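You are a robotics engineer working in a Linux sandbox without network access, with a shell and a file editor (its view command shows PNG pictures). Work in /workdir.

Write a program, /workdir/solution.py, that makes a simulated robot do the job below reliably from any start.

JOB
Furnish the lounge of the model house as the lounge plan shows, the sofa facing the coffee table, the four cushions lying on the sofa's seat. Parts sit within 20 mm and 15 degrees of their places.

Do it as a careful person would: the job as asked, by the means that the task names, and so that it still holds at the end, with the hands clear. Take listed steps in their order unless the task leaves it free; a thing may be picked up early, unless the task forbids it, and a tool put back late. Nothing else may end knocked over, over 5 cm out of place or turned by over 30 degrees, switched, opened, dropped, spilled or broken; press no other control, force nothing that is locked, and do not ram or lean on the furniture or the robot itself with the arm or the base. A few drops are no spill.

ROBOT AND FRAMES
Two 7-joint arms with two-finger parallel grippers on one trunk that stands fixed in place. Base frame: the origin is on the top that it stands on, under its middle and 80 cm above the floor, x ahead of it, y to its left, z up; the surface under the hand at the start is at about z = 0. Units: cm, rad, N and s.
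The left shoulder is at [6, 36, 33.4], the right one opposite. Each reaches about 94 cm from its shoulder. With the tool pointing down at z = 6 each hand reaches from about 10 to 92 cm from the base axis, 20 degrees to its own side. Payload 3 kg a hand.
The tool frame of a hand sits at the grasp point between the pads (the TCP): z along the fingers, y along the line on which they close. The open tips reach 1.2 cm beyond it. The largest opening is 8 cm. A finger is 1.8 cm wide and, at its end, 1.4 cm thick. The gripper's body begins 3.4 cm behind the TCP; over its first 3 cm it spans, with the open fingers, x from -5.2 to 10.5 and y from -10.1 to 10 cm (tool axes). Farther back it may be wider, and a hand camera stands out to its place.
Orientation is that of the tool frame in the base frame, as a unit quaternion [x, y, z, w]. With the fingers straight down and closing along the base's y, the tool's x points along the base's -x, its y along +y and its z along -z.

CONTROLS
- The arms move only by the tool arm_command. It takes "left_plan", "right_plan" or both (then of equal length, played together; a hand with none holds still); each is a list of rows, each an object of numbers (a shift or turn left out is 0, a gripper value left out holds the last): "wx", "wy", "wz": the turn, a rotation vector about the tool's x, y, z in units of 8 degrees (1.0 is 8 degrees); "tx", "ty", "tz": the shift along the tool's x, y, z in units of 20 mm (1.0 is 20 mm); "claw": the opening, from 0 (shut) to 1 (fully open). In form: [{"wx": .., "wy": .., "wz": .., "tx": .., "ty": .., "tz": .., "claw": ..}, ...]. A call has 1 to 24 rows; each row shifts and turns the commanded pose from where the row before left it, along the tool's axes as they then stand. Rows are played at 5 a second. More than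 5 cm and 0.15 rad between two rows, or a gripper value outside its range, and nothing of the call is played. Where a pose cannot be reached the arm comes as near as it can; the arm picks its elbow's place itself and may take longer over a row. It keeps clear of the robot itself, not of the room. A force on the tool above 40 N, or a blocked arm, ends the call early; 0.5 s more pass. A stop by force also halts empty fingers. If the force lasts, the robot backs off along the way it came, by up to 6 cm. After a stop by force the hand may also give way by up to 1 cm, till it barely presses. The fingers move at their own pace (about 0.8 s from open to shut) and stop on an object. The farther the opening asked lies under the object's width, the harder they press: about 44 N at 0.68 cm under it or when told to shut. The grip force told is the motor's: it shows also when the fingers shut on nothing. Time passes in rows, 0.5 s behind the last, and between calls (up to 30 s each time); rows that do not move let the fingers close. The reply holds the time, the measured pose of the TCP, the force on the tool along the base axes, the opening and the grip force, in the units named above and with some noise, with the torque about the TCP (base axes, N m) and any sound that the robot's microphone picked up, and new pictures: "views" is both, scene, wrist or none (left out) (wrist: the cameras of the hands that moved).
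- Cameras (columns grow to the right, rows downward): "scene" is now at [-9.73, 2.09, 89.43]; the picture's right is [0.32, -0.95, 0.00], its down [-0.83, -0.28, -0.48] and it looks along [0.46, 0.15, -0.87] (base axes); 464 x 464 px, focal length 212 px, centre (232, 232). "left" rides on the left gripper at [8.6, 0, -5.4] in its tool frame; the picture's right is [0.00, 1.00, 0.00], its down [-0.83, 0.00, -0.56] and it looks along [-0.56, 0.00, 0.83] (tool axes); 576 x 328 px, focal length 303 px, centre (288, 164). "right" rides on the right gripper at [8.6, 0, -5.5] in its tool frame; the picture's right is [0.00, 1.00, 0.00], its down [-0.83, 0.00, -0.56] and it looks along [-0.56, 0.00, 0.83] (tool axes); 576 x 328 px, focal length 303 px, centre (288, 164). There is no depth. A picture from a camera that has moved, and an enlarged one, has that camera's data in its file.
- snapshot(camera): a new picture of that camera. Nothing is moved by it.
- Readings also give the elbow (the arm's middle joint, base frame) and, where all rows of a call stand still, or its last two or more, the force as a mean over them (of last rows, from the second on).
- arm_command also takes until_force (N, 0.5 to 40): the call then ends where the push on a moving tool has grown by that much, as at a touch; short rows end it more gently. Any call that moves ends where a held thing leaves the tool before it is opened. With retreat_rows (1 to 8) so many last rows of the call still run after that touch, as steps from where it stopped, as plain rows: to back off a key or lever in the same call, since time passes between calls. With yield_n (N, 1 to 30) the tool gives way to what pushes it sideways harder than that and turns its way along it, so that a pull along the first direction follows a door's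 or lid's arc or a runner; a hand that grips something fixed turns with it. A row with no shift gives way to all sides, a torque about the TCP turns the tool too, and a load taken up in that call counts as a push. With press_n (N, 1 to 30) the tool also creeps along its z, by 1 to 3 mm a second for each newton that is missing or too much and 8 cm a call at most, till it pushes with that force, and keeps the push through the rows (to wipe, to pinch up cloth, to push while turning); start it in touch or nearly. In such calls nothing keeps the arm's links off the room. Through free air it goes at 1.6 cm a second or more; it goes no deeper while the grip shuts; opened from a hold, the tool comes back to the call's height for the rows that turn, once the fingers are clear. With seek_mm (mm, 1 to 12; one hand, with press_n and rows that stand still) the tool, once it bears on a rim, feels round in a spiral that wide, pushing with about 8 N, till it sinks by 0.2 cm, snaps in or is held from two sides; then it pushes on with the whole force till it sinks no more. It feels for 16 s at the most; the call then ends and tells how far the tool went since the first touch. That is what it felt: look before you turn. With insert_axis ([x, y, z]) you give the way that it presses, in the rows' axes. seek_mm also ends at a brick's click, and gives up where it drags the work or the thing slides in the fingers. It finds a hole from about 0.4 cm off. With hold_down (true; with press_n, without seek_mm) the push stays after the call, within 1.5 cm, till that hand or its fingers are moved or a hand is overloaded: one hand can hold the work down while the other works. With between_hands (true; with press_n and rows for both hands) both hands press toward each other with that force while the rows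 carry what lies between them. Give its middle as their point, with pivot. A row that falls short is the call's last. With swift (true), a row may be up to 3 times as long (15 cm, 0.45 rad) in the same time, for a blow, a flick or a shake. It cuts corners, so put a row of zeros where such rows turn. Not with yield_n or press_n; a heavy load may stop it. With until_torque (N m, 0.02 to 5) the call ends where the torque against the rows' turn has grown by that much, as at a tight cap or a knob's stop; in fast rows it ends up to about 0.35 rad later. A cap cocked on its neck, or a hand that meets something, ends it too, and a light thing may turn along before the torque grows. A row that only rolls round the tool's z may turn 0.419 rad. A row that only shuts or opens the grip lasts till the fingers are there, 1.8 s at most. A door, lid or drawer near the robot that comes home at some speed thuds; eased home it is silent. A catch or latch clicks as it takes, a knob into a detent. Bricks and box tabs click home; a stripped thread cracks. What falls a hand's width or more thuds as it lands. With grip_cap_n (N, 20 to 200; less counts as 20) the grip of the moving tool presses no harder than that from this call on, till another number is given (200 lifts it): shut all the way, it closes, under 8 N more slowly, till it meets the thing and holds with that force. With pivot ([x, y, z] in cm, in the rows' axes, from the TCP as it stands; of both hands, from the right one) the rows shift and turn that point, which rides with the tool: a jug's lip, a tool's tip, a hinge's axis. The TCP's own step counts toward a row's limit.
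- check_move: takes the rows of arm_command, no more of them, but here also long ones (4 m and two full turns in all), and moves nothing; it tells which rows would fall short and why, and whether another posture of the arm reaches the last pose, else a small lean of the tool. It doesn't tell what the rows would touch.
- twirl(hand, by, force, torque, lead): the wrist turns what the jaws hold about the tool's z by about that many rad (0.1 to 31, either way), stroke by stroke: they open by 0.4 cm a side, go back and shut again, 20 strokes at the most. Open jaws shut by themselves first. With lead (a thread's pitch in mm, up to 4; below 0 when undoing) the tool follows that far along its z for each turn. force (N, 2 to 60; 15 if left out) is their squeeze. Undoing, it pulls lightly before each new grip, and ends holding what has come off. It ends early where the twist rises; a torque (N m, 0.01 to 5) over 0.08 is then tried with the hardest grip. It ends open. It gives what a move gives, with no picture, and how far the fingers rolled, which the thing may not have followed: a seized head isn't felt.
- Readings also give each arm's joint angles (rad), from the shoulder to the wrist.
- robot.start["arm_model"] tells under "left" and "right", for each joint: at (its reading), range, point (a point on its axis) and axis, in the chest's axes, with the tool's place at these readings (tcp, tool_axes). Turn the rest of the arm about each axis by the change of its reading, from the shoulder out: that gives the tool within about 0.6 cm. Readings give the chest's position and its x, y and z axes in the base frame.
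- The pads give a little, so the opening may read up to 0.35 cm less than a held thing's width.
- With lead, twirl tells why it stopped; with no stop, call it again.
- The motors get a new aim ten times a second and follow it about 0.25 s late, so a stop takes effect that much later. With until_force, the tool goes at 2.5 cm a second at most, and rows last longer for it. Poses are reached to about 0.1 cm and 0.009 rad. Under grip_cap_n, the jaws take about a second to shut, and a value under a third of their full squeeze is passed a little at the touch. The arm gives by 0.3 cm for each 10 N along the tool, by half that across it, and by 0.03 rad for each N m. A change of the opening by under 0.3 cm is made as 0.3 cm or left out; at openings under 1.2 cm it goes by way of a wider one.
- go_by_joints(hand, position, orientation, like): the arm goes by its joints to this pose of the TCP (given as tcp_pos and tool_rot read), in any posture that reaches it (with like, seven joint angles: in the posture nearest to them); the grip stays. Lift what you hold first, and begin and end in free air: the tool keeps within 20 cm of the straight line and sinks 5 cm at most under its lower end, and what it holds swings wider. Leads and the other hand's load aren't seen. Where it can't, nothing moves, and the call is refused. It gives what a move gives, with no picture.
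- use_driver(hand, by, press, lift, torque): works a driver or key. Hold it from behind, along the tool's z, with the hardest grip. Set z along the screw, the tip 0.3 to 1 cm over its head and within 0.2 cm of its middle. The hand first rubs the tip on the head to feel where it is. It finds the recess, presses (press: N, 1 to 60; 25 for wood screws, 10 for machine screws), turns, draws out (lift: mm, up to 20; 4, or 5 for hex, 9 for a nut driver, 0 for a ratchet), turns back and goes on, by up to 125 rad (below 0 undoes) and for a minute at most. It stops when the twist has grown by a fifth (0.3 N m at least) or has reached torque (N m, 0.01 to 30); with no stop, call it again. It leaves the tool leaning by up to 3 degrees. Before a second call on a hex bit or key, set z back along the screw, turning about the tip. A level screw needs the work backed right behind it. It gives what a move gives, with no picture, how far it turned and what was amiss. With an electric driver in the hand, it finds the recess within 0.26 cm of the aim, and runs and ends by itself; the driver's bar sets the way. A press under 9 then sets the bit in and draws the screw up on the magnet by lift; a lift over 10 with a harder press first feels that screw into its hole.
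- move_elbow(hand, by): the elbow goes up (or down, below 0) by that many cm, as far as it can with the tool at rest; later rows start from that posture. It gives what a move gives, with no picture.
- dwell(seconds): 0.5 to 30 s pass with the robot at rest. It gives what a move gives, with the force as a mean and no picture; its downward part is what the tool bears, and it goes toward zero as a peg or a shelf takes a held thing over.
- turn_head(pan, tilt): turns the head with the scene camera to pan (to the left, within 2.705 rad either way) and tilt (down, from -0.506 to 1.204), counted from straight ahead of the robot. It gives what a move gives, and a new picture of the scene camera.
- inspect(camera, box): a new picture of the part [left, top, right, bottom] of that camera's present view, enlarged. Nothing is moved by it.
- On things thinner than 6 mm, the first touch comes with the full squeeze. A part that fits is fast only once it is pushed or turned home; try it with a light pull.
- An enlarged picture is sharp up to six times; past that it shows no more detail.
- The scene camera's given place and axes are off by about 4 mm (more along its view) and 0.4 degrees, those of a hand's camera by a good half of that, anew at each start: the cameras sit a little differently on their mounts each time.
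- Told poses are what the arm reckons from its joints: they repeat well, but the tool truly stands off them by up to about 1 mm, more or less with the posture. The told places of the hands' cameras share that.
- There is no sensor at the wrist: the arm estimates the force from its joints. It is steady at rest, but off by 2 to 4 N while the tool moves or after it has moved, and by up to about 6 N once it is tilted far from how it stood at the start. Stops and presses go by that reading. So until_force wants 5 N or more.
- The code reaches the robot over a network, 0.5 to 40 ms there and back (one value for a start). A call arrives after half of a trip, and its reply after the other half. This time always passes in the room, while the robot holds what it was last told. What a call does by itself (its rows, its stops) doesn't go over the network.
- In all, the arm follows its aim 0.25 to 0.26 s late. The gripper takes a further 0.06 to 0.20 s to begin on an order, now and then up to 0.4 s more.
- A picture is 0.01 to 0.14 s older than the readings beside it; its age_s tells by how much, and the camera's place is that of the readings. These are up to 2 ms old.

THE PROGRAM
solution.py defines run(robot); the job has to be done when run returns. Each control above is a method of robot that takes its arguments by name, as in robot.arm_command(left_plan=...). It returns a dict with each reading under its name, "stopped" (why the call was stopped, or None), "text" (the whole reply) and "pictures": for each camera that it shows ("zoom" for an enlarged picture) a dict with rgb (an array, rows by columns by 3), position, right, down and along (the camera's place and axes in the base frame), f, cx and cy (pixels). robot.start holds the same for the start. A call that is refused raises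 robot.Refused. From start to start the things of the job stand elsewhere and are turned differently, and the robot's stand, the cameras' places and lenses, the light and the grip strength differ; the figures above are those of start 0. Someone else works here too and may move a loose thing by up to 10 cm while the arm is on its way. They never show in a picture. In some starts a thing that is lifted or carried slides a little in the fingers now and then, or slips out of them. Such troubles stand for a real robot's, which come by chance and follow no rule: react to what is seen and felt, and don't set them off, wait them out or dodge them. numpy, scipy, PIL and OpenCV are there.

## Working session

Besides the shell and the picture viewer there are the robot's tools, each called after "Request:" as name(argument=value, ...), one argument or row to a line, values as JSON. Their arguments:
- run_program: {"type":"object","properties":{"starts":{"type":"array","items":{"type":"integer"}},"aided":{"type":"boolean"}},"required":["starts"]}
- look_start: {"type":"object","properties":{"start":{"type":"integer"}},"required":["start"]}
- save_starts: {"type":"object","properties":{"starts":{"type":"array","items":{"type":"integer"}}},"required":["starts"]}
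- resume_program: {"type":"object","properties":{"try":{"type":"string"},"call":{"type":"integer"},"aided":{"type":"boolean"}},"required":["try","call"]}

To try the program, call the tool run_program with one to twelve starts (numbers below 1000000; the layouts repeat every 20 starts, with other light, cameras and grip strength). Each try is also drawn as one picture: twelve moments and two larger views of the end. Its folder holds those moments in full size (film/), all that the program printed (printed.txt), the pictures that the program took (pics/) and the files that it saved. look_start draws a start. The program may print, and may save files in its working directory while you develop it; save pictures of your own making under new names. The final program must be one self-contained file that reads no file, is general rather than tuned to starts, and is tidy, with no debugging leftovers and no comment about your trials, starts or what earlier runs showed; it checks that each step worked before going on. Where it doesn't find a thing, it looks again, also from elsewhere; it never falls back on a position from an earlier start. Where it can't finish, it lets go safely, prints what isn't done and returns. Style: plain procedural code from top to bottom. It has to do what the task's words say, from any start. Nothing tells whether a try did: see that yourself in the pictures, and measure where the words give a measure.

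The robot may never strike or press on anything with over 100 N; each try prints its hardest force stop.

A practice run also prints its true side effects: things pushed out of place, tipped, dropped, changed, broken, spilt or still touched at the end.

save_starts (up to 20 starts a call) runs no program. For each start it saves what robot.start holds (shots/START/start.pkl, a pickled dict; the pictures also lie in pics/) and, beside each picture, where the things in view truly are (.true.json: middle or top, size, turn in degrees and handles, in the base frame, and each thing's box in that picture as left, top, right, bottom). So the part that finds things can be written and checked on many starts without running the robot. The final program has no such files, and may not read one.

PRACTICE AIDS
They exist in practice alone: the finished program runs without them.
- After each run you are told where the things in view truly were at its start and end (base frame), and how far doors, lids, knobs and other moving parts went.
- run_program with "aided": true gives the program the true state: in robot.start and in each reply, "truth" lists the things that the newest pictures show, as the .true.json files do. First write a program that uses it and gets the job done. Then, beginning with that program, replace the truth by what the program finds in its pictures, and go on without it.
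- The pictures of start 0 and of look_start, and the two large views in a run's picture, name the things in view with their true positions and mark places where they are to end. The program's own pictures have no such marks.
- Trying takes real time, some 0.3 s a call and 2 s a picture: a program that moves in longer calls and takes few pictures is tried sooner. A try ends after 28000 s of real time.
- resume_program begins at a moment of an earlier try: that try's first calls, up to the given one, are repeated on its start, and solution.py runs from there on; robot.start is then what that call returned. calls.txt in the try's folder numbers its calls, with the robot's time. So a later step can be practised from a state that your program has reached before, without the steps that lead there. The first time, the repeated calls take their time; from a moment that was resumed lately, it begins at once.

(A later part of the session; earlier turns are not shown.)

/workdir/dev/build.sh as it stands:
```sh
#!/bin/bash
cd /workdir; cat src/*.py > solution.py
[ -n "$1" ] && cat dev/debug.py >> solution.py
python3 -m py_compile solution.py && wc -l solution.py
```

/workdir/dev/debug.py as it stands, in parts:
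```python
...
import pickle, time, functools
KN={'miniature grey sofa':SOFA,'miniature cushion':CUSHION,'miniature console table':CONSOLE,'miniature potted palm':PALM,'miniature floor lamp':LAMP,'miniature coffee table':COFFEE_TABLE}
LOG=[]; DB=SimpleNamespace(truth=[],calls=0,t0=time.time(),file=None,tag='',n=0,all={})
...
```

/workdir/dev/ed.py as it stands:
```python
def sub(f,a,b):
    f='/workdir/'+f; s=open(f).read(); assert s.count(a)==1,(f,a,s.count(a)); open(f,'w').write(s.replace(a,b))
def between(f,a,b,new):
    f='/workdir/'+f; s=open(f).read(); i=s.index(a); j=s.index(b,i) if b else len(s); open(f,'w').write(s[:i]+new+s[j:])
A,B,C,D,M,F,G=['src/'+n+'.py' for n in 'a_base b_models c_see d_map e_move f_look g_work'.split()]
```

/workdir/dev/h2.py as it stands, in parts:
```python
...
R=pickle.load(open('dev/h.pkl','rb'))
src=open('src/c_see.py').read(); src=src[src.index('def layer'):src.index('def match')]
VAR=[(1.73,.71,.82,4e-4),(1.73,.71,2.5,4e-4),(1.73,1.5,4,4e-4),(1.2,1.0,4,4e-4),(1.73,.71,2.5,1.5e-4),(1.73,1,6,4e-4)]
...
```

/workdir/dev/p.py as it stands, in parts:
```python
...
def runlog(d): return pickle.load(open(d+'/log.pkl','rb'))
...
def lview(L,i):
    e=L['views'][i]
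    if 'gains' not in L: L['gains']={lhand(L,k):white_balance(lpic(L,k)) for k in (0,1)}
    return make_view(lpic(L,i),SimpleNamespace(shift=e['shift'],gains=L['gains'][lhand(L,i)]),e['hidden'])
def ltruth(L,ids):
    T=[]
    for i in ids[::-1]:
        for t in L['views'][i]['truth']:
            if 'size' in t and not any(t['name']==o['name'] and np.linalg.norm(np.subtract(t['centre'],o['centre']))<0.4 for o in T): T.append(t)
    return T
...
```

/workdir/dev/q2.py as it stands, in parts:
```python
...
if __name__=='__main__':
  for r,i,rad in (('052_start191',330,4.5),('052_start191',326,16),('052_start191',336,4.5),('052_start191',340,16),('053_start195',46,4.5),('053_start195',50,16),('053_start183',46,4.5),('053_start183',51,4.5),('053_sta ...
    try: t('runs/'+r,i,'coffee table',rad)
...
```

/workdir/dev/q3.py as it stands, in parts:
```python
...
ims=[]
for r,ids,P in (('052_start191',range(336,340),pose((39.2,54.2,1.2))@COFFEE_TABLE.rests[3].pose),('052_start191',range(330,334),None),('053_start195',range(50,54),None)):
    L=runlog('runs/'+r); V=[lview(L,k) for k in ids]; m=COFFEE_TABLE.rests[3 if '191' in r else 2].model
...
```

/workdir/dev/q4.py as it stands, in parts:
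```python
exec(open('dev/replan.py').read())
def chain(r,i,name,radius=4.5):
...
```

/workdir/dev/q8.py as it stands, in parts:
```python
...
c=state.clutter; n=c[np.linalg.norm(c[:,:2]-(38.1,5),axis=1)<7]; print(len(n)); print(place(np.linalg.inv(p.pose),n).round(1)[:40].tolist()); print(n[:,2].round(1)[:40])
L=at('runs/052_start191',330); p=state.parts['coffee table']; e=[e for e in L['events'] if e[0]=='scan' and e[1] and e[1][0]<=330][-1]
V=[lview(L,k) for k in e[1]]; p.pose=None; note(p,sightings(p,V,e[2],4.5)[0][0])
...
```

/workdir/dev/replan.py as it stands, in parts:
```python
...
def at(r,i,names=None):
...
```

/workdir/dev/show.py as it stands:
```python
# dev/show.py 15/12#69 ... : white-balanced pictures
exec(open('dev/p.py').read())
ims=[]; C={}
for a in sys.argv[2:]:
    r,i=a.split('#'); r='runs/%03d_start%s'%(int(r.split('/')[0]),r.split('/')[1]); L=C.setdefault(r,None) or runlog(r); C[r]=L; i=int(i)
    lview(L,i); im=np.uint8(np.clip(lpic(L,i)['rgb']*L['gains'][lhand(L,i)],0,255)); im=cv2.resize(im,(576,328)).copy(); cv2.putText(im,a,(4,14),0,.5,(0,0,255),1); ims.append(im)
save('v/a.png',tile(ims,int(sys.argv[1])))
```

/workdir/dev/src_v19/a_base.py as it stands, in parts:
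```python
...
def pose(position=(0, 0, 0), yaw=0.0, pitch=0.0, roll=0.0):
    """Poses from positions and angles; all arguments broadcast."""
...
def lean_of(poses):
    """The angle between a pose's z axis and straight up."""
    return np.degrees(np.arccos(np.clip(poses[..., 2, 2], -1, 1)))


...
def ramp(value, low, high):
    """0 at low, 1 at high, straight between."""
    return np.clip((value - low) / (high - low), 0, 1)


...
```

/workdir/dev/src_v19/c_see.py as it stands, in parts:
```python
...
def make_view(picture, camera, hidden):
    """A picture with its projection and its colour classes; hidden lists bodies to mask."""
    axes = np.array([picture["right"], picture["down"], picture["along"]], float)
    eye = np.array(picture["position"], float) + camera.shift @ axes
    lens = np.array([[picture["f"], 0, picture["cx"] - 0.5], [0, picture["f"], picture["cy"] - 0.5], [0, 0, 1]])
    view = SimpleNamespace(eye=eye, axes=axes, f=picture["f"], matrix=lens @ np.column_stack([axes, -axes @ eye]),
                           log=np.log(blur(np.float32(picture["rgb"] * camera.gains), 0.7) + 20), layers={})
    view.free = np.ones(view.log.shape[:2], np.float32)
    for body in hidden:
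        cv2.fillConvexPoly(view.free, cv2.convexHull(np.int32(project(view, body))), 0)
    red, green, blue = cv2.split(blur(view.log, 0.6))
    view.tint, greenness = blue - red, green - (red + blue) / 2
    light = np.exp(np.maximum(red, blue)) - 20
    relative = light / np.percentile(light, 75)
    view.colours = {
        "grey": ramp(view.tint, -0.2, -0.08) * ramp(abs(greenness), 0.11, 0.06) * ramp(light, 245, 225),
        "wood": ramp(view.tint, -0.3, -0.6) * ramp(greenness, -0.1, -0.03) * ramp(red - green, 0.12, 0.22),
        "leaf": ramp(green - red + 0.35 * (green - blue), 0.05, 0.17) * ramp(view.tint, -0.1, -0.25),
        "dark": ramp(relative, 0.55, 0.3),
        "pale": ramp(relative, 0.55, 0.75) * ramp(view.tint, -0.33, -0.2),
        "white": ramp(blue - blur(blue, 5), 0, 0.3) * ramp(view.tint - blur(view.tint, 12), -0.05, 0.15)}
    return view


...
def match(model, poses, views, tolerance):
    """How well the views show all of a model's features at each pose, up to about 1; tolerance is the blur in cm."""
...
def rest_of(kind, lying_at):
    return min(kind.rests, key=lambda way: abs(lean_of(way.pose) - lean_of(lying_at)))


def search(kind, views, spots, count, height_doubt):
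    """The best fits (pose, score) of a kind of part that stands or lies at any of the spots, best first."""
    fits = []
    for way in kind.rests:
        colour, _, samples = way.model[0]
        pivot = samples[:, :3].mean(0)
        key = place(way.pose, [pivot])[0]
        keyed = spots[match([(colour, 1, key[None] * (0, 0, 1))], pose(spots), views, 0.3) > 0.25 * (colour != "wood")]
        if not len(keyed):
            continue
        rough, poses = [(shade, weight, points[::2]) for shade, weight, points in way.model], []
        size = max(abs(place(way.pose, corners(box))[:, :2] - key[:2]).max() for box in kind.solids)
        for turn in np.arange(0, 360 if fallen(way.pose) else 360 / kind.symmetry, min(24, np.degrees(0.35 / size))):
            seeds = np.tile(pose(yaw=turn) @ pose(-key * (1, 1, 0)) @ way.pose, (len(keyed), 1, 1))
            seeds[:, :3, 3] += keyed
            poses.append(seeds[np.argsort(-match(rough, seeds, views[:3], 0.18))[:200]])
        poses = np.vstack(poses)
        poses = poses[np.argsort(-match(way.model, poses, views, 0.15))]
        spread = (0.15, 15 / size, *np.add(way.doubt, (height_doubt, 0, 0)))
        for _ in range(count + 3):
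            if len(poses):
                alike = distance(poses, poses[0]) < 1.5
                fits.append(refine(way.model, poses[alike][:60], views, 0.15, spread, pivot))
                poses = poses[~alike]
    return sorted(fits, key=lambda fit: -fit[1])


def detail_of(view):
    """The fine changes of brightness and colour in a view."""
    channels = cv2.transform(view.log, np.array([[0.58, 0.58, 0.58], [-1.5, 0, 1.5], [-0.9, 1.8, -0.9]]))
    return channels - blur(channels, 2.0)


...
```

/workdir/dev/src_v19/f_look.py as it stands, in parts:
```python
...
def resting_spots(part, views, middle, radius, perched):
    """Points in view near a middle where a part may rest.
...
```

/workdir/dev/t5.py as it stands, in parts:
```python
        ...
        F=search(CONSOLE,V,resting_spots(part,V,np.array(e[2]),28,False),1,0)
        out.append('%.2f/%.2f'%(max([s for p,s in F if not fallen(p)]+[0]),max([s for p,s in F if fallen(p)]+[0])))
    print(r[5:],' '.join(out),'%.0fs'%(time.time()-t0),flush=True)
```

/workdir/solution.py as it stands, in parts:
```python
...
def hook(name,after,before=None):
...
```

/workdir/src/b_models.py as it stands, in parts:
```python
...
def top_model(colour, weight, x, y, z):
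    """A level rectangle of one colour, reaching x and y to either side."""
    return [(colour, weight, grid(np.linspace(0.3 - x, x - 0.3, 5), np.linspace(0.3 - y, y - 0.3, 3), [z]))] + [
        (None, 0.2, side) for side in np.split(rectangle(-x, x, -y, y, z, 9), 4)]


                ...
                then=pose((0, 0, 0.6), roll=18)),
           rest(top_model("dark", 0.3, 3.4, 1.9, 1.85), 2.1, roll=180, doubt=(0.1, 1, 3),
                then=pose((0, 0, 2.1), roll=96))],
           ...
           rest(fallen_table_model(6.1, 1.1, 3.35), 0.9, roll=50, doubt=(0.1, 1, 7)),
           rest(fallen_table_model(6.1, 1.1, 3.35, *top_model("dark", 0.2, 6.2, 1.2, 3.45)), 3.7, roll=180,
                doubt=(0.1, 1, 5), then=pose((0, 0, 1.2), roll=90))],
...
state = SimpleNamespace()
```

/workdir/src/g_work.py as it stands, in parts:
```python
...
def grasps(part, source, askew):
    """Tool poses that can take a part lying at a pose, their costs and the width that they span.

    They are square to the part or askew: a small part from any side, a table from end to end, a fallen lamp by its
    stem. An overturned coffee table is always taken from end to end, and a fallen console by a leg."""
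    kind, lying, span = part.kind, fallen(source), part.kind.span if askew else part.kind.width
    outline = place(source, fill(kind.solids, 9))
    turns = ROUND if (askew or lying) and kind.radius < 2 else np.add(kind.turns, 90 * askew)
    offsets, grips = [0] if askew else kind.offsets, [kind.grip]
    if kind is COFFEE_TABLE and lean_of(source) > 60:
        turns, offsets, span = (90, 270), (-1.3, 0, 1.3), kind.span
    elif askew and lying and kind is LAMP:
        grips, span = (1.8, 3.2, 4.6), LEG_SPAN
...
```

```bash
cd /workdir && python3 - <<'E'
exec(open('dev/ed.py').read())
sub(C,'''        "dark": ramp(relative, 0.55, 0.3),
''','''        "dark": ramp(relative, 0.55, 0.3),
        "brown": ramp(relative, 0.85, 0.65) * ramp(greenness, -0.02, -0.05) * ramp(red - green, 0.08, 0.16),
''')
sub(B,'top_model("dark", 0.3, 3.4','top_model("brown", 0.3, 3.4')
sub(B,'top_model("dark", 0.2, 6.2','top_model("brown", 0.2, 6.2')
E
cat > /tmp/q.py <<'E'
exec(open('dev/replan.py').read())
import copy
def test(r,names,upside,n=4):
    L=runlog('runs/'+r); done={}
    for e in L['events']:
        if e[0]!='scan' or len(e[1])<4 or e[3]==1: continue
        for t in ltruth(L,e[1]):
            nm={'miniature console table':'console','miniature coffee table':'coffee table'}.get(t['name'])
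            if nm in names and (t['tilt']>160)==upside and np.linalg.norm(np.subtract(t['centre'],e[2])[:2])<4 and done.get(nm,0)<n:
                done[nm]=done.get(nm,0)+1
                at('runs/'+r,e[1][-1]); p=state.parts[nm]; p.pose=None; V=[lview(L,k) for k in e[1]]
                f=search(p.kind,V,resting_spots(p,V,e[2],4.5,False),1,0); best={}
                for P,s in f: best.setdefault(int(round(float(lean_of(rest_of(p.kind,P).pose)))),round(float(s),2))
                print(r,e[1][0],nm,'true tilt',t['tilt'],best,flush=True)
test('052_start191',['coffee table'],True,3); test('052_start194',['console'],True,3); test('054_start191',['console'],True,3); test('055_start186',['console'],True,4); test('056_start186',['console'],True,3)
for r in ('053_start181','053_start199','053_start194','052_start180'): test(r,['console','coffee table'],False,2)
E
time python3 /tmp/q.py
```

```text
052_start191 336 coffee table true tilt 180 {180: 0.83, 90: 0.56, 33: 0.52, 0: 0.49}
052_start191 344 coffee table true tilt 180 {180: 0.8, 90: 0.53, 33: 0.52, 0: 0.5}
052_start191 352 coffee table true tilt 180 {180: 0.81, 90: 0.52, 33: 0.51, 0: 0.5}
052_start194 477 console true tilt 180 {180: 0.7, 50: 0.57, 90: 0.53, 0: 0.42}
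052_start194 496 console true tilt 180 {180: 0.74, 0: 0.49, 50: 0.46, 90: 0.45}
054_start191 140 console true tilt 178 {180: 0.78, 0: 0.55, 50: 0.47, 90: 0.39}
054_start191 146 console true tilt 180 {180: 0.79, 0: 0.54, 50: 0.44, 90: 0.38}
054_start191 166 console true tilt 180 {180: 0.76, 0: 0.49, 50: 0.49, 90: 0.37}
055_start186 66 console true tilt 180 {180: 0.77, 0: 0.59, 50: 0.45, 90: 0.33}
055_start186 72 console true tilt 169 {180: 0.83, 0: 0.52}
055_start186 84 console true tilt 169 {180: 0.79, 0: 0.57, 90: 0.23, 50: 0.12}
055_start186 144 console true tilt 169 {180: 0.83, 0: 0.51}
056_start186 64 console true tilt 180 {180: 0.77, 0: 0.58, 90: 0.27, 50: 0.23}
056_start186 69 console true tilt 180 {180: 0.77, 0: 0.6, 90: 0.31, 50: 0.23}
056_start186 74 console true tilt 180 {180: 0.77, 0: 0.6, 50: 0.33, 90: 0.27}
053_start181 41 coffee table true tilt 0 {0: 0.94, 33: 0.65}
053_start181 46 coffee table true tilt 0 {0: 0.95, 33: 0.7, 90: 0.37, 180: 0.23}
053_start181 79 console true tilt 0 {0: 0.93}
053_start181 84 console true tilt 0 {0: 0.76, 90: 0.46, 50: 0.32}
053_start199 41 coffee table true tilt 0 {0: 0.97, 33: 0.35, 90: 0.32}
053_start199 46 coffee table true tilt 0 {0: 0.93, 33: 0.56, 180: 0.41, 90: 0.39}
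053_start199 91 console true tilt 0 {0: 0.98}
053_start194 45 coffee table true tilt 0 {0: 0.97, 33: 0.64}
053_start194 50 coffee table true tilt 0 {0: 0.96, 33: 0.45}
053_start194 63 console true tilt 0 {0: 0.95, 50: 0.31, 90: 0.29}
053_start194 104 console true tilt 0 {0: 0.94, 90: 0.45, 50: 0.35, 180: 0.13}
052_start180 41 coffee table true tilt 0 {0: 0.91, 33: 0.63}
052_start180 46 console true tilt 0 {0: 0.63, 90: 0.44, 50: 0.41, 180: 0.26}
052_start180 46 coffee table true tilt 40 {33: 0.96, 0: 0.47, 90: 0.45, 180: 0.33}
052_start180 94 console true tilt 0 {0: 0.95, 90: 0.54, 50: 0.51, 180: 0.28}
real	1m27.382s
user	1m22.393s
sys	0m1.353s
```

```bash
cd /workdir && dev/build.sh debug && rm -rf dev/src_v19 && cp -r src dev/src_v19
```

```text
1365 solution.py
```

Request:
resume_program(
  try="053_start186",
  call=507,
  aided=true,
)

```text
start 186: the program ran to its end; ended at 2946 s after 1589 calls; force stops 0; side effects: none; picture: runs/057_start186/film.png
truly, at the start (base frame, cm): miniature grey sofa middle [30.0, 53.0, 3.2], turned 0.0 degrees; miniature console table middle [30.6, 9.9, 1.9], turned -81.0 degrees; miniature floor lamp middle [23.4, -3.3, 4.2], turned 88.0 degrees; miniature coffee table middle [39.6, 3.4, 1.1], turned -105.0 degrees; miniature box tree middle [59.7, 41.3, 12.8], turned -90.0 degrees; model house middle [45.0, 51.0, 20.6], turned -90.0 degrees; miniature log middle [58.9, 42.8, 4.7], turned -90.0 degrees; miniature log middle [59.0, 43.5, 4.4], turned -90.0 degrees; miniature dining chair middle [45.9, 65.9, 3.5], turned -90.0 degrees; miniature dining chair middle [42.4, 66.0, 3.5], turned -90.0 degrees; miniature log middle [58.7, 42.0, 4.4], turned -90.0 degrees; miniature log middle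 [58.7, 43.4, 3.5], turned -90.0 degrees; miniature dining table middle [42.8, 69.4, 3.4], turned -90.0 degrees; keep box lid middle [65.6, -10.0, 5.9], turned to -0.0 degrees (shut 0.0, open 105.0); miniature dining chair middle [42.5, 73.3, 3.5], turned 89.0 degrees; miniature dining chair middle [45.8, 73.6, 3.5], turned 90.0 degrees
truly, at the end (base frame, cm): miniature grey sofa middle [44.1, 40.9, 3.2], turned -90.0 degrees; miniature cushion middle [38.1, 42.2, 3.7], turned 91.0 degrees; miniature cushion middle [45.8, 42.3, 3.7], turned -90.0 degrees; miniature cushion middle [42.0, 42.2, 3.7], turned -179.0 degrees; miniature cushion middle [49.7, 42.4, 3.7], turned 0.0 degrees; miniature console table middle [35.8, 7.3, 1.2], turned -46.0 degrees; miniature potted palm middle [37.6, -9.3, 1.1], turned -146.0 degrees; miniature floor lamp middle [54.3, 34.2, 5.4], turned -91.0 degrees; miniature coffee table middle [44.0, 49.3, 2.3], turned -90.0 degrees
truly, parts that move: keep box lid turns from 0 (shut) to 105 (open) degrees: -0 at the start, -0 to -0 on the way, -0 at the end; curing box door turns from 0 (shut) to 115 (open) degrees: 0 at the start, 0 to 0 on the way, 0 at the end; miniature lamp switch slides from 0 (shut) to 4 (open) mm: 0 at the start, 0 to 0 on the way, 0 at the end
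Not done: console, palm
```

```bash
cd /workdir; grep -a "plan\|MOVED\|pick\|STOP\|carry\|END\|glance\|lower\|search.*console" runs/057_start186/log.txt | cut -c1-200 | head -50
```

```text
[ 22]    search console table 0.57 err -0.33,-12.45,-1.48 yaw 42 lean 101/180; 0.45
[ 32]    search console table 0.77 err -0.06,-0.02,0.10 yaw -0 lean 176/180; 0.63
[ 42]    search console table 0.64 err -0.22,-0.45,-0.47 yaw 2 lean 108/180; 0.57
[ 62]    search console table 0.72 err 0.12,-0.09,-0.12 yaw 1 lean 178/180; 0.63
[103]  plan back blue cushion direct/via [18.3, 19.8, 24.6] NONE
[173]    search console table 0.78 err 0.10,0.11,-0.19 yaw 1 lean 178/180; 0.57
[174]  plan console direct/via [39.7, 21.0] left pick [42.5, 33.5, 4.9] yaw 48 lean 2 drop [47.8, 21.1, 5.0] yaw -132 lean 2
[177]   glance console #68 0.88 err 0.11,0.07,-0.19 yaw 1 lean 178/180 
[182]   lower stop -0.06 F [-1.3, 0.5, 0.5]
[183]   pick ok w 0.17
[187]   carry True w 0.17 at [47.9, 21.1, 7.0]
[190]   lower stop 0.18 F [-0.9, 1.8, 3.4]
[197]   glance console #69 0.88 err -0.11,-0.09,-0.05 yaw 0 lean 178/180 
[197] MOVED console False t=349 clock 1161
[211]    search console table 0.77 err -0.01,0.09,-0.11 yaw 1 lean 178/180; 0.59
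[212]  plan console direct/via [15.9, 19.2] left pick [47.6, 21.1, 5.1] yaw 49 lean 43 drop [32.9, 1.6, 2.7] yaw -45 lean 48
[215]   glance console #74 0.57 err -0.00,0.13,-0.11 yaw 2 lean 178/180 
[220]   lower stop -0.05 F [-2.7, -0.8, 1.1]
[221]   pick ok w 0.17
[224]   carry True w 0.17 at [32.7, 1.8, 4.3]
[227]   lower stop 0.05 F [-2.0, 1.3, 0.0]
[234]   glance console #75 0.83 err -0.15,-0.00,0.01 yaw 23 lean 90/90 
[234] MOVED console False t=431 clock 1246
[244]    search console table 0.40; 0.31
[244]    search PERCHED console table 0.42; 0.41
[268]    search console table 0.69 err 0.14,0.05,-0.30 yaw 0 lean 89/90; 0.40
[278]    search console table 0.31; 0.23
[278]    search PERCHED console table 0.43; 0.39
[289]    search console table 0.58 err 10.26,8.45,0.58 yaw -47 lean 100/90; 0.44
[299]    search console table 0.75 err 0.13,-0.12,0.15 yaw 0 lean 88/90; 0.71
[309]    search console table 0.68 err -0.54,0.44,0.50 yaw 0 lean 58/90; 0.68
[332]    search console table 0.63 err 20.85,56.60,1.85 yaw 46 lean 0/90; 0.59
[342]    search console table 0.44; 0.41
[342]    search PERCHED console table 0.45; 0.42
[363]    search console table 0.69 err -0.13,-0.03,0.21 yaw 0 lean 93/90; 0.66
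[393]    search console table 0.56 err 21.37,56.54,1.85 yaw 46 lean 0/90; 0.52
[403]    search console table 0.40; 0.29
[403]    search PERCHED console table 0.44; 0.43
[434]  plan back blue cushion direct/via [11.7, 12.7, 17.3] left pick [50.6, -5.7, 1.2] yaw -23 lean 0 drop [50.3, 42.4, 4.5] yaw 1 lean 0
[437]   glance back blue cushion #152 0.90 err 0.13,-0.02,-0.00 yaw 2 lean 0/3 
[441]   lower stop 0.14 F [-2.5, 3.1, 4.2]
[442]   pick ok w 1.96
[445]   carry True w 1.93 at [50.3, 42.4, 7.8]
[448]   lower stop 0.13 F [-1.0, 1.9, 4.1]
[454]   glance back blue cushion #153 0.86 err 0.05,-0.05,-0.00 yaw 1 lean 0/0 
[454] MOVED back blue cushion True t=706 clock 1532
[464]    search console table 0.41; 0.31
[464]    search PERCHED console table 0.43; 0.37
[488]    search console table 0.69 err 0.13,0.02,-0.30 yaw 0 lean 88/90; 0.66
[498]    search console table 0.31; 0.29
```

```bash
cd /workdir && grep -a "scan" runs/057_start186/log.txt | sed -n '17,28p'; python3 dev/show.py 2 57/186#75 57/186#76 57/186#84 57/186#88 
```

```text
[211]  scan [44.0, 26.1, 1.2] 1.4 0 views [70, 71, 72, 73]
[244]  scan [34.4, 8.6, 1.2] 1.4 0 views [76, 77, 78, 79]
[254]  scan [34.4, 8.6, 1.2] 1 0 views [80, 81, 82, 83]
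[268]  scan [34.4, 8.6, 1.2] 1 90 views [84, 85, 86, 87]
[278]  scan [34.7, 8.7, 0.9] 1.4 120 views [88, 89, 90, 91]
[289]  scan [57.1, -1.9, 0.0] 1 0 views [92, 93, 94, 95]
[299]  scan [46.1, 2.0, 0.0] 1 0 views [96, 97, 98, 99]
[309]  scan [35.1, 2.0, 0.0] 1 0 views [100, 101, 102, 103]
[319]  scan [24.1, 2.0, 0.0] 1 0 views [104, 105, 106, 107]
[332]  scan [37.0, 41.0, 1.2] 1 0 views [108, 109, 110, 111]
[342]  scan [56.6, 63.9, 4.9] 1.4 30 views [112, 113, 114, 115]
[353]  scan [57.1, -1.9, 0.0] 1 -90 views [116, 117, 118, 119]
```

View /workdir/v/a.png

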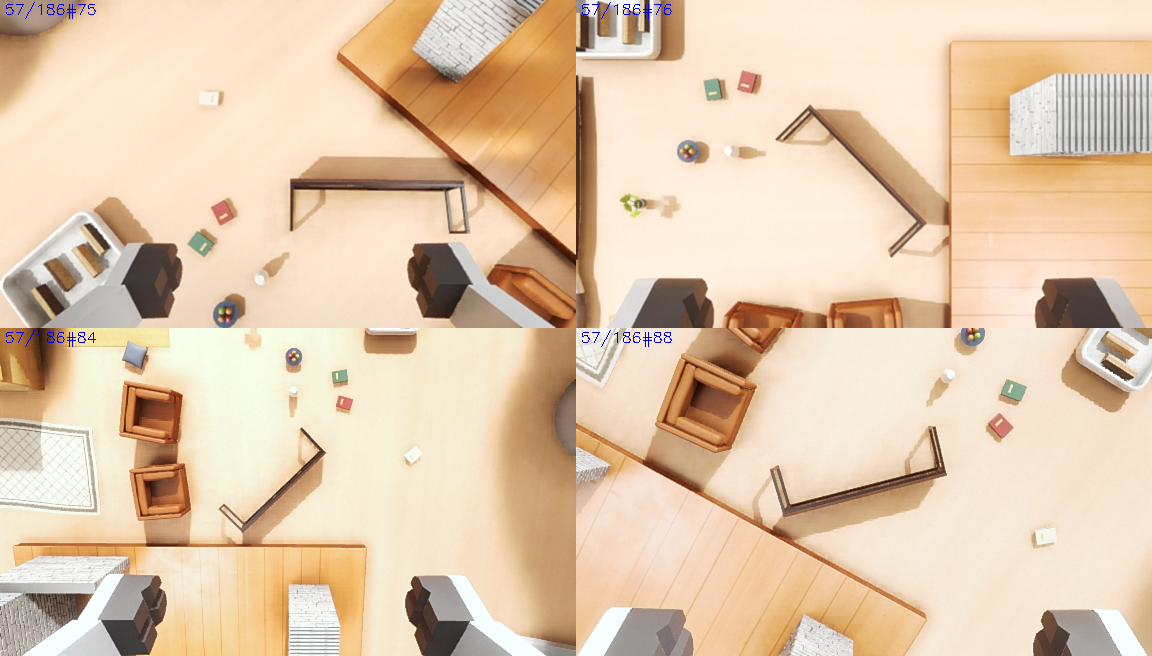

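```bash
cd /workdir && cat > /tmp/q.py <<'E'
exec(open('dev/replan.py').read())
def test(r,names,sel,n=4,close=True):
    L=runlog('runs/'+r); done={}
    for e in L['events']:
        if e[0]!='scan' or len(e[1])<4 or (e[3]==1)==close: continue
        for t in ltruth(L,e[1]):
            nm={'miniature console table':'console','miniature coffee table':'coffee table'}.get(t['name'])
            if nm in names and sel(t['tilt']) and np.linalg.norm(np.subtract(t['centre'],e[2])[:2])<(4 if close else 9) and done.get(nm,0)<n:
                done[nm]=done.get(nm,0)+1
                at('runs/'+r,e[1][-1]); p=state.parts[nm]; p.pose=None; V=[lview(L,k) for k in e[1]]; t0=time.time()
                f=search(p.kind,V,resting_spots(p,V,e[2],4.5 if close else 28,False),1,0); best={}
                for P,s in f: best.setdefault(int(round(float(lean_of(rest_of(p.kind,P).pose)))),round(float(s),2))
                print(r,e[1][0],nm,'true tilt',t['tilt'],best,'%.1fs'%(time.time()-t0),flush=True)
side=lambda a:45<a<135
test('057_start186',['console'],side,3); test('057_start186',['console'],side,3,False)
for r in ('054_start191','053_start195','052_start194','049_start207'): test(r,['console','coffee table'],side,2)
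test('053_start199',['console','coffee table'],lambda a:a<5,2,False)
E
python3 /tmp/q.py; python3 - <<'E'
exec(open('/workdir/dev/ed.py').read())
sub(C,'''        colour, _, samples = way.model[0]
''','''        colour, weight, samples = way.model[0]
''')
sub(C,'> 0.25 * (colour != "wood")]','> 0.25 * (weight > 0.1)]')
sub(C,'''[(shade, weight, points[::2]) for shade, weight, points in way.model]''','''[(*feature, points[::2]) for *feature, points in way.model]''')
sub(C,'''    """The best fits (pose, score) of a kind of part that stands or lies at any of the spots, best first."""
''','''    """The best fits (pose, score) of a kind of part that stands or lies at any of the spots, best first.

    Only spots that show the colour of a model's first feature are tried; if it weighs little, a trace will do."""
''')
E
echo; python3 /tmp/q.py
```

```text
057_start186 76 console true tilt 90 {180: 0.39, 0: 0.31} 1.4s
057_start186 88 console true tilt 90 {0: 0.31, 180: 0.24} 1.5s
057_start186 136 console true tilt 90 {180: 0.41, 0: 0.29} 1.2s
057_start186 80 console true tilt 90 {50: 0.49, 90: 0.45, 0: 0.45, 180: 0.42} 6.4s
057_start186 84 console true tilt 90 {90: 0.69, 0: 0.49, 50: 0.44, 180: 0.4} 6.3s
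057_start186 100 console true tilt 90 {90: 0.68, 50: 0.67, 180: 0.4, 0: 0.37} 5.4s
054_start191 152 console true tilt 90 {90: 0.78, 50: 0.49, 180: 0.4, 0: 0.3} 2.0s
054_start191 202 console true tilt 90 {90: 0.76, 50: 0.48, 180: 0.38, 0: 0.32} 1.8s
053_start195 175 console true tilt 90 {90: 0.76, 0: 0.32, 180: 0.31, 50: 0.22} 1.9s
053_start195 255 console true tilt 90 {90: 0.76, 180: 0.4, 0: 0.32, 50: 0.23} 2.3s
052_start194 206 console true tilt 90 {90: 0.65, 50: 0.45, 180: 0.37, 0: 0.34} 3.4s
052_start194 258 console true tilt 90 {50: 0.62, 90: 0.62, 0: 0.32, 180: 0.3} 2.6s

057_start186 76 console true tilt 90 {90: 0.73, 50: 0.65, 180: 0.42, 0: 0.32} 2.9s
057_start186 88 console true tilt 90 {90: 0.68, 50: 0.64, 0: 0.31, 180: 0.23} 2.5s
057_start186 136 console true tilt 90 {90: 0.76, 180: 0.41, 50: 0.3, 0: 0.29} 2.5s
057_start186 80 console true tilt 90 {90: 0.73, 50: 0.51, 0: 0.45, 180: 0.42} 10.1s
057_start186 84 console true tilt 90 {90: 0.69, 50: 0.66, 0: 0.49, 180: 0.4} 9.3s
057_start186 100 console true tilt 90 {50: 0.69, 90: 0.68, 180: 0.41, 0: 0.37} 8.9s
054_start191 152 console true tilt 90 {90: 0.78, 50: 0.66, 180: 0.38, 0: 0.3} 2.5s
054_start191 202 console true tilt 90 {90: 0.75, 50: 0.69, 180: 0.4, 0: 0.32} 3.1s
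053_start195 175 console true tilt 90 {90: 0.76, 0: 0.32, 50: 0.29, 180: 0.27} 3.0s
053_start195 255 console true tilt 90 {90: 0.76, 180: 0.41, 0: 0.32, 50: 0.28} 3.3s
052_start194 206 console true tilt 90 {90: 0.59, 50: 0.4, 180: 0.38, 0: 0.34} 3.1s
052_start194 258 console true tilt 90 {50: 0.62, 90: 0.45, 0: 0.32, 180: 0.3} 3.3sTraceback (most recent call last):
  File "/tmp/q.py", line 16, in <module>
    for r in ('054_start191','053_start195','052_start194','049_start207'): test(r,['console','coffee table'],side,2)
                                                                            ~~~~^^^^^^^^^^^^^^^^^^^^^^^^^^^^^^^^^^^^^
  File "/tmp/q.py", line 3, in test
    L=runlog('runs/'+r); done={}
  File "<string>", line 19, in runlog
FileNotFoundError: [Errno 2] No such file or directory: 'runs/049_start207/log.pkl'
Traceback (most recent call last):
  File "/tmp/q.py", line 16, in <module>
    for r in ('054_start191','053_start195','052_start194','049_start207'): test(r,['console','coffee table'],side,2)
                                                                            ~~~~^^^^^^^^^^^^^^^^^^^^^^^^^^^^^^^^^^^^^
  File "/tmp/q.py", line 3, in test
    L=runlog('runs/'+r); done={}
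  File "<string>", line 19, in runlog
FileNotFoundError: [Errno 2] No such file or directory: 'runs/049_start207/log.pkl'
```

```bash
cd /workdir && cat > /tmp/q.py <<'E'
exec(open('dev/replan.py').read())
import inspect
src=open('src/c_see.py').read(); src=src[src.index('def search('):src.index('def detail_of')]
S={}
for th in (0,0.04,0.08,0.14):
    exec(src.replace('0.25 * (weight > 0.1)','(0.25 if weight>0.1 else 0 if colour=="wood" else %s)'%th)); S[th]=search
def test(r,names,sel,n=4,close=True):
    L=runlog('runs/'+r); done={}
    for e in L['events']:
        if e[0]!='scan' or len(e[1])<4 or (e[3]==1)==close: continue
        for t in ltruth(L,e[1]):
            nm={'miniature console table':'console','miniature coffee table':'coffee table'}.get(t['name'])
            if nm in names and sel(t['tilt']) and np.linalg.norm(np.subtract(t['centre'],e[2])[:2])<(4 if close else 9) and done.get(nm,0)<n:
                done[nm]=done.get(nm,0)+1
                at('runs/'+r,e[1][-1]); p=state.parts[nm]; p.pose=None; V=[lview(L,k) for k in e[1]]; out=[]
                K=SimpleNamespace(**vars(p.kind)); K.rests=[w for w in K.rests if 45<lean_of(w.pose)<135]
                for th in S:
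                    f=S[th](K,V,resting_spots(p,V,e[2],4.5 if close else 28,False),1,0); best={}
                    for P,s in f: best.setdefault(int(round(float(lean_of(rest_of(p.kind,P).pose)))),round(float(s),2))
                    out.append('%.2f/%.2f'%(best.get(90,0),best.get(50,0)))
                print(r,e[1][0],nm,'tilt',t['tilt'],*out,flush=True)
side=lambda a:45<a<135
test('057_start186',['console'],side,3); test('057_start186',['console'],side,2,False)
for r in ('054_start191','053_start195','052_start194','053_start183','052_start191'): test(r,['console','coffee table'],side,4)
E
python3 /tmp/q.py
```

```text
057_start186 76 console tilt 90 0.73/0.66 0.73/0.63 0.73/0.62 0.00/0.00
057_start186 88 console tilt 90 0.68/0.67 0.68/0.65 0.68/0.65 0.68/0.68
057_start186 136 console tilt 90 0.76/0.29 0.76/0.29 0.00/0.00 0.00/0.00
057_start186 80 console tilt 90 0.73/0.51 0.73/0.63 0.50/0.38 0.50/0.44
057_start186 84 console tilt 90 0.70/0.66 0.69/0.66 0.69/0.66 0.70/0.67
054_start191 152 console tilt 90 0.78/0.66 0.78/0.64 0.78/0.67 0.78/0.66
054_start191 202 console tilt 90 0.75/0.69 0.75/0.72 0.76/0.69 0.76/0.68
053_start195 175 console tilt 90 0.76/0.31 0.76/0.24 0.76/0.25 0.76/0.23
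053_start195 255 console tilt 90 0.76/0.29 0.76/0.25 0.76/0.25 0.76/0.23
053_start195 335 console tilt 90 0.76/0.28 0.76/0.68 0.76/0.66 0.76/0.26
053_start195 415 console tilt 90 0.76/0.30 0.76/0.26 0.76/0.23 0.76/0.23
052_start194 206 console tilt 90 0.63/0.45 0.64/0.45 0.60/0.45 0.65/0.45
052_start194 258 console tilt 90 0.45/0.63 0.63/0.63 0.63/0.63 0.62/0.62
052_start194 502 console tilt 90 0.79/0.73 0.79/0.71 0.79/0.71 0.79/0.70
052_start194 508 console tilt 90 0.79/0.36 0.79/0.34 0.79/0.30 0.79/0.30
```

```bash
cd /workdir && python3 - <<'E'
exec(open('/workdir/dev/ed.py').read())
sub(C,'''        keyed = spots[match([(colour, 1, key[None] * (0, 0, 1))], pose(spots), views, 0.3) > 0.25 * (weight > 0.1)]
''','''        needed = 0 if colour == "wood" else 0.25 if weight > 0.1 else 0.04
        keyed = spots[match([(colour, 1, key[None] * (0, 0, 1))], pose(spots), views, 0.3) > needed]
''')
sub(C,'''are tried; if it weighs little, a trace will do."""''','''are tried; of wood or a thin rim a trace will do."""''')
E
dev/build.sh debug; awk 'length>120' src/*.py; grep -n "^ *23[0-9] \|^23[0-9]" runs/057_start186/calls.txt | head -12
```

```text
1368 solution.py
230:230 402.2 s arm_command
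231:231 402.2 s inspect
232:232 403.3 s arm_command
233:233 403.3 s inspect
234:234 406.2 s check_move
235:235 406.3 s check_move
236:236 408.2 s arm_command
237:237 408.2 s snapshot
238:238 411.0 s arm_command
239:239 411.8 s arm_command
```

```bash
cd /workdir && cat > dev/cap.py <<'E'


def _cap(*a,**k):
    if DB.calls>620: raise SystemExit('cap')
hook('scan',lambda *a,**k:None,_cap)
E
cat dev/cap.py >> solution.py; python3 -m py_compile solution.py
```

```text
(no output)
```

Request:
resume_program(
  try="053_start186",
  call=507,
  aided=true,
)

```text
start 186: the program ran to its end; ended at 1623 s after 455 calls; force stops 0; side effects: none; picture: runs/058_start186/film.png
truly, at the start (base frame, cm): miniature grey sofa middle [30.0, 53.0, 3.2], turned 0.0 degrees; miniature console table middle [30.6, 9.9, 1.9], turned -81.0 degrees; miniature floor lamp middle [23.4, -3.3, 4.2], turned 88.0 degrees; miniature coffee table middle [39.6, 3.4, 1.1], turned -105.0 degrees; miniature box tree middle [59.7, 41.3, 12.8], turned -90.0 degrees; model house middle [45.0, 51.0, 20.6], turned -90.0 degrees; miniature log middle [58.9, 42.8, 4.7], turned -90.0 degrees; miniature log middle [59.0, 43.5, 4.4], turned -90.0 degrees; miniature dining chair middle [45.9, 65.9, 3.5], turned -90.0 degrees; miniature dining chair middle [42.4, 66.0, 3.5], turned -90.0 degrees; miniature log middle [58.7, 42.0, 4.4], turned -90.0 degrees; miniature log middle [58.7, 43.4, 3.5], turned -90.0 degrees; miniature dining table middle [42.8, 69.4, 3.4], turned -90.0 degrees; keep box lid middle [65.6, -10.0, 5.9], turned to -0.0 degrees (shut 0.0, open 105.0); miniature dining chair middle [42.5, 73.3, 3.5], turned 89.0 degrees; miniature dining chair middle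 [45.8, 73.6, 3.5], turned 90.0 degrees
truly, at the end (base frame, cm): miniature grey sofa middle [44.1, 40.9, 3.2], turned -90.0 degrees; miniature cushion middle [38.1, 42.2, 3.7], turned 91.0 degrees; miniature cushion middle [45.8, 42.3, 3.7], turned -90.0 degrees; miniature cushion middle [42.0, 42.2, 3.7], turned -179.0 degrees; miniature cushion middle [49.7, 42.3, 3.7], turned 1.0 degrees; miniature console table middle [44.0, 34.5, 3.1], turned -90.0 degrees; miniature potted palm middle [47.7, 34.7, 6.0], turned -89.0 degrees; miniature floor lamp middle [54.3, 34.2, 5.4], turned -91.0 degrees; miniature coffee table middle [44.0, 49.3, 2.3], turned -90.0 degrees
truly, parts that move: keep box lid turns from 0 (shut) to 105 (open) degrees: -0 at the start, -0 to -0 on the way, -0 at the end; curing box door turns from 0 (shut) to 115 (open) degrees: 0 at the start, 0 to 0 on the way, 0 at the end; miniature lamp switch slides from 0 (shut) to 4 (open) mm: 0 at the start, 0 to 0 on the way, 0 at the end
The lounge is furnished as the plan shows.
```

```bash
cd /workdir; grep -a "plan\|MOVED\|pick\|STOP\|END" runs/058_start186/log.txt | cut -c1-160 | head -40; rm -rf dev/src_v20; cp -r src dev/src_v20; dev/build.sh; awk 'length>120' solution.py; python3 -m pyflakes solution.py 2>&1 | head; python3 - <<'E'
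import ast,re
s=open('/workdir/solution.py').read(); t=ast.parse(s)
names=[n.name for n in t.body if isinstance(n,ast.FunctionDef)]+[x.id for n in t.body if isinstance(n,ast.Assign) for tt in n.targets for x in ast.walk(tt) if isinstance(x,ast.Name)]
print([n for n in names if len(re.findall(r'\b'+n+r'\b',s))<2])
print([w for w in ('open(','pickle','truth','debug','start 0','trial') if w in s])
E
```

```text
[104]  plan back blue cushion direct/via [15.6, 14.8, 20.7] NONE
[175]  plan console direct/via [46.1, 20.5] left pick [42.4, 33.4, 5.0] yaw 48 lean 2 drop [47.8, 21.1, 5.1] yaw -132 lean 2
[184]   pick ok w 0.17
[191]    STOP arm_command stopped in row 8 (left hand): the force on the tool changed by as much as was asked; the commanded pose now lies on the row's line, as
[198] MOVED console False t=348 clock 1179
[213]  plan console direct/via [15.4, 18.7] left pick [47.5, 21.0, 5.1] yaw 48 lean 42 drop [24.8, 1.6, 2.7] yaw -45 lean 48
[222]   pick ok w 0.17
[235] MOVED console False t=428 clock 1267
[249]  plan console direct/via [5.8, 9.4] right pick [23.4, 3.0, 2.5] yaw 135 lean 45 drop [18.2, -3.1, 2.3] yaw 180 lean 32
[259]   pick ok w 0.17
[265]    STOP arm_command stopped in row 9 (right hand): the force on the tool changed by as much as was asked; the commanded pose now lies on the row's line, a
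[272] MOVED console False t=485 clock 1337
[290]  plan console direct/via [5.0, 7.0] left pick [17.5, 1.8, 3.6] yaw -92 lean 0 drop [45.1, 34.6, 4.8] yaw 0 lean 0
[300]   pick ok w 2.35
[306]    STOP arm_command stopped in row 13 (left hand): the force on the tool changed by as much as was asked; the commanded pose now lies on the row's line, a
[312] MOVED console True t=541 clock 1419
[323]  plan palm direct/via [2.6, 5.6, 23.0] left pick [37.7, -9.3, 1.4] yaw -164 lean 0 drop [47.6, 34.6, 6.3] yaw -106 lean 0
[332]   pick ok w 1.57
[338]    STOP arm_command stopped in row 11 (left hand): the force on the tool changed by as much as was asked; the commanded pose now lies on the row's line, a
[344] MOVED palm True t=581 clock 1473
[379]  plan back blue cushion direct/via [11.0, 10.9, 15.0] left pick [50.6, -5.7, 1.4] yaw -23 lean 12 drop [38.4, 6.7, 1.4] yaw -45 lean 12
[387]   pick ok w 1.93
[398] MOVED back blue cushion False t=643 clock 1548
[409]  plan back blue cushion direct/via [3.2, 6.2, 11.2] left pick [38.0, 7.0, 1.2] yaw -45 lean 0 drop [49.8, 42.4, 4.5] yaw 1 lean 0
[417]   pick ok w 1.96
[429] MOVED back blue cushion True t=684 clock 1595
[455] END t=710 cpu=208 rss=330
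1294 solution.py
python3.13: No module named pyflakes
['run']
[]
```

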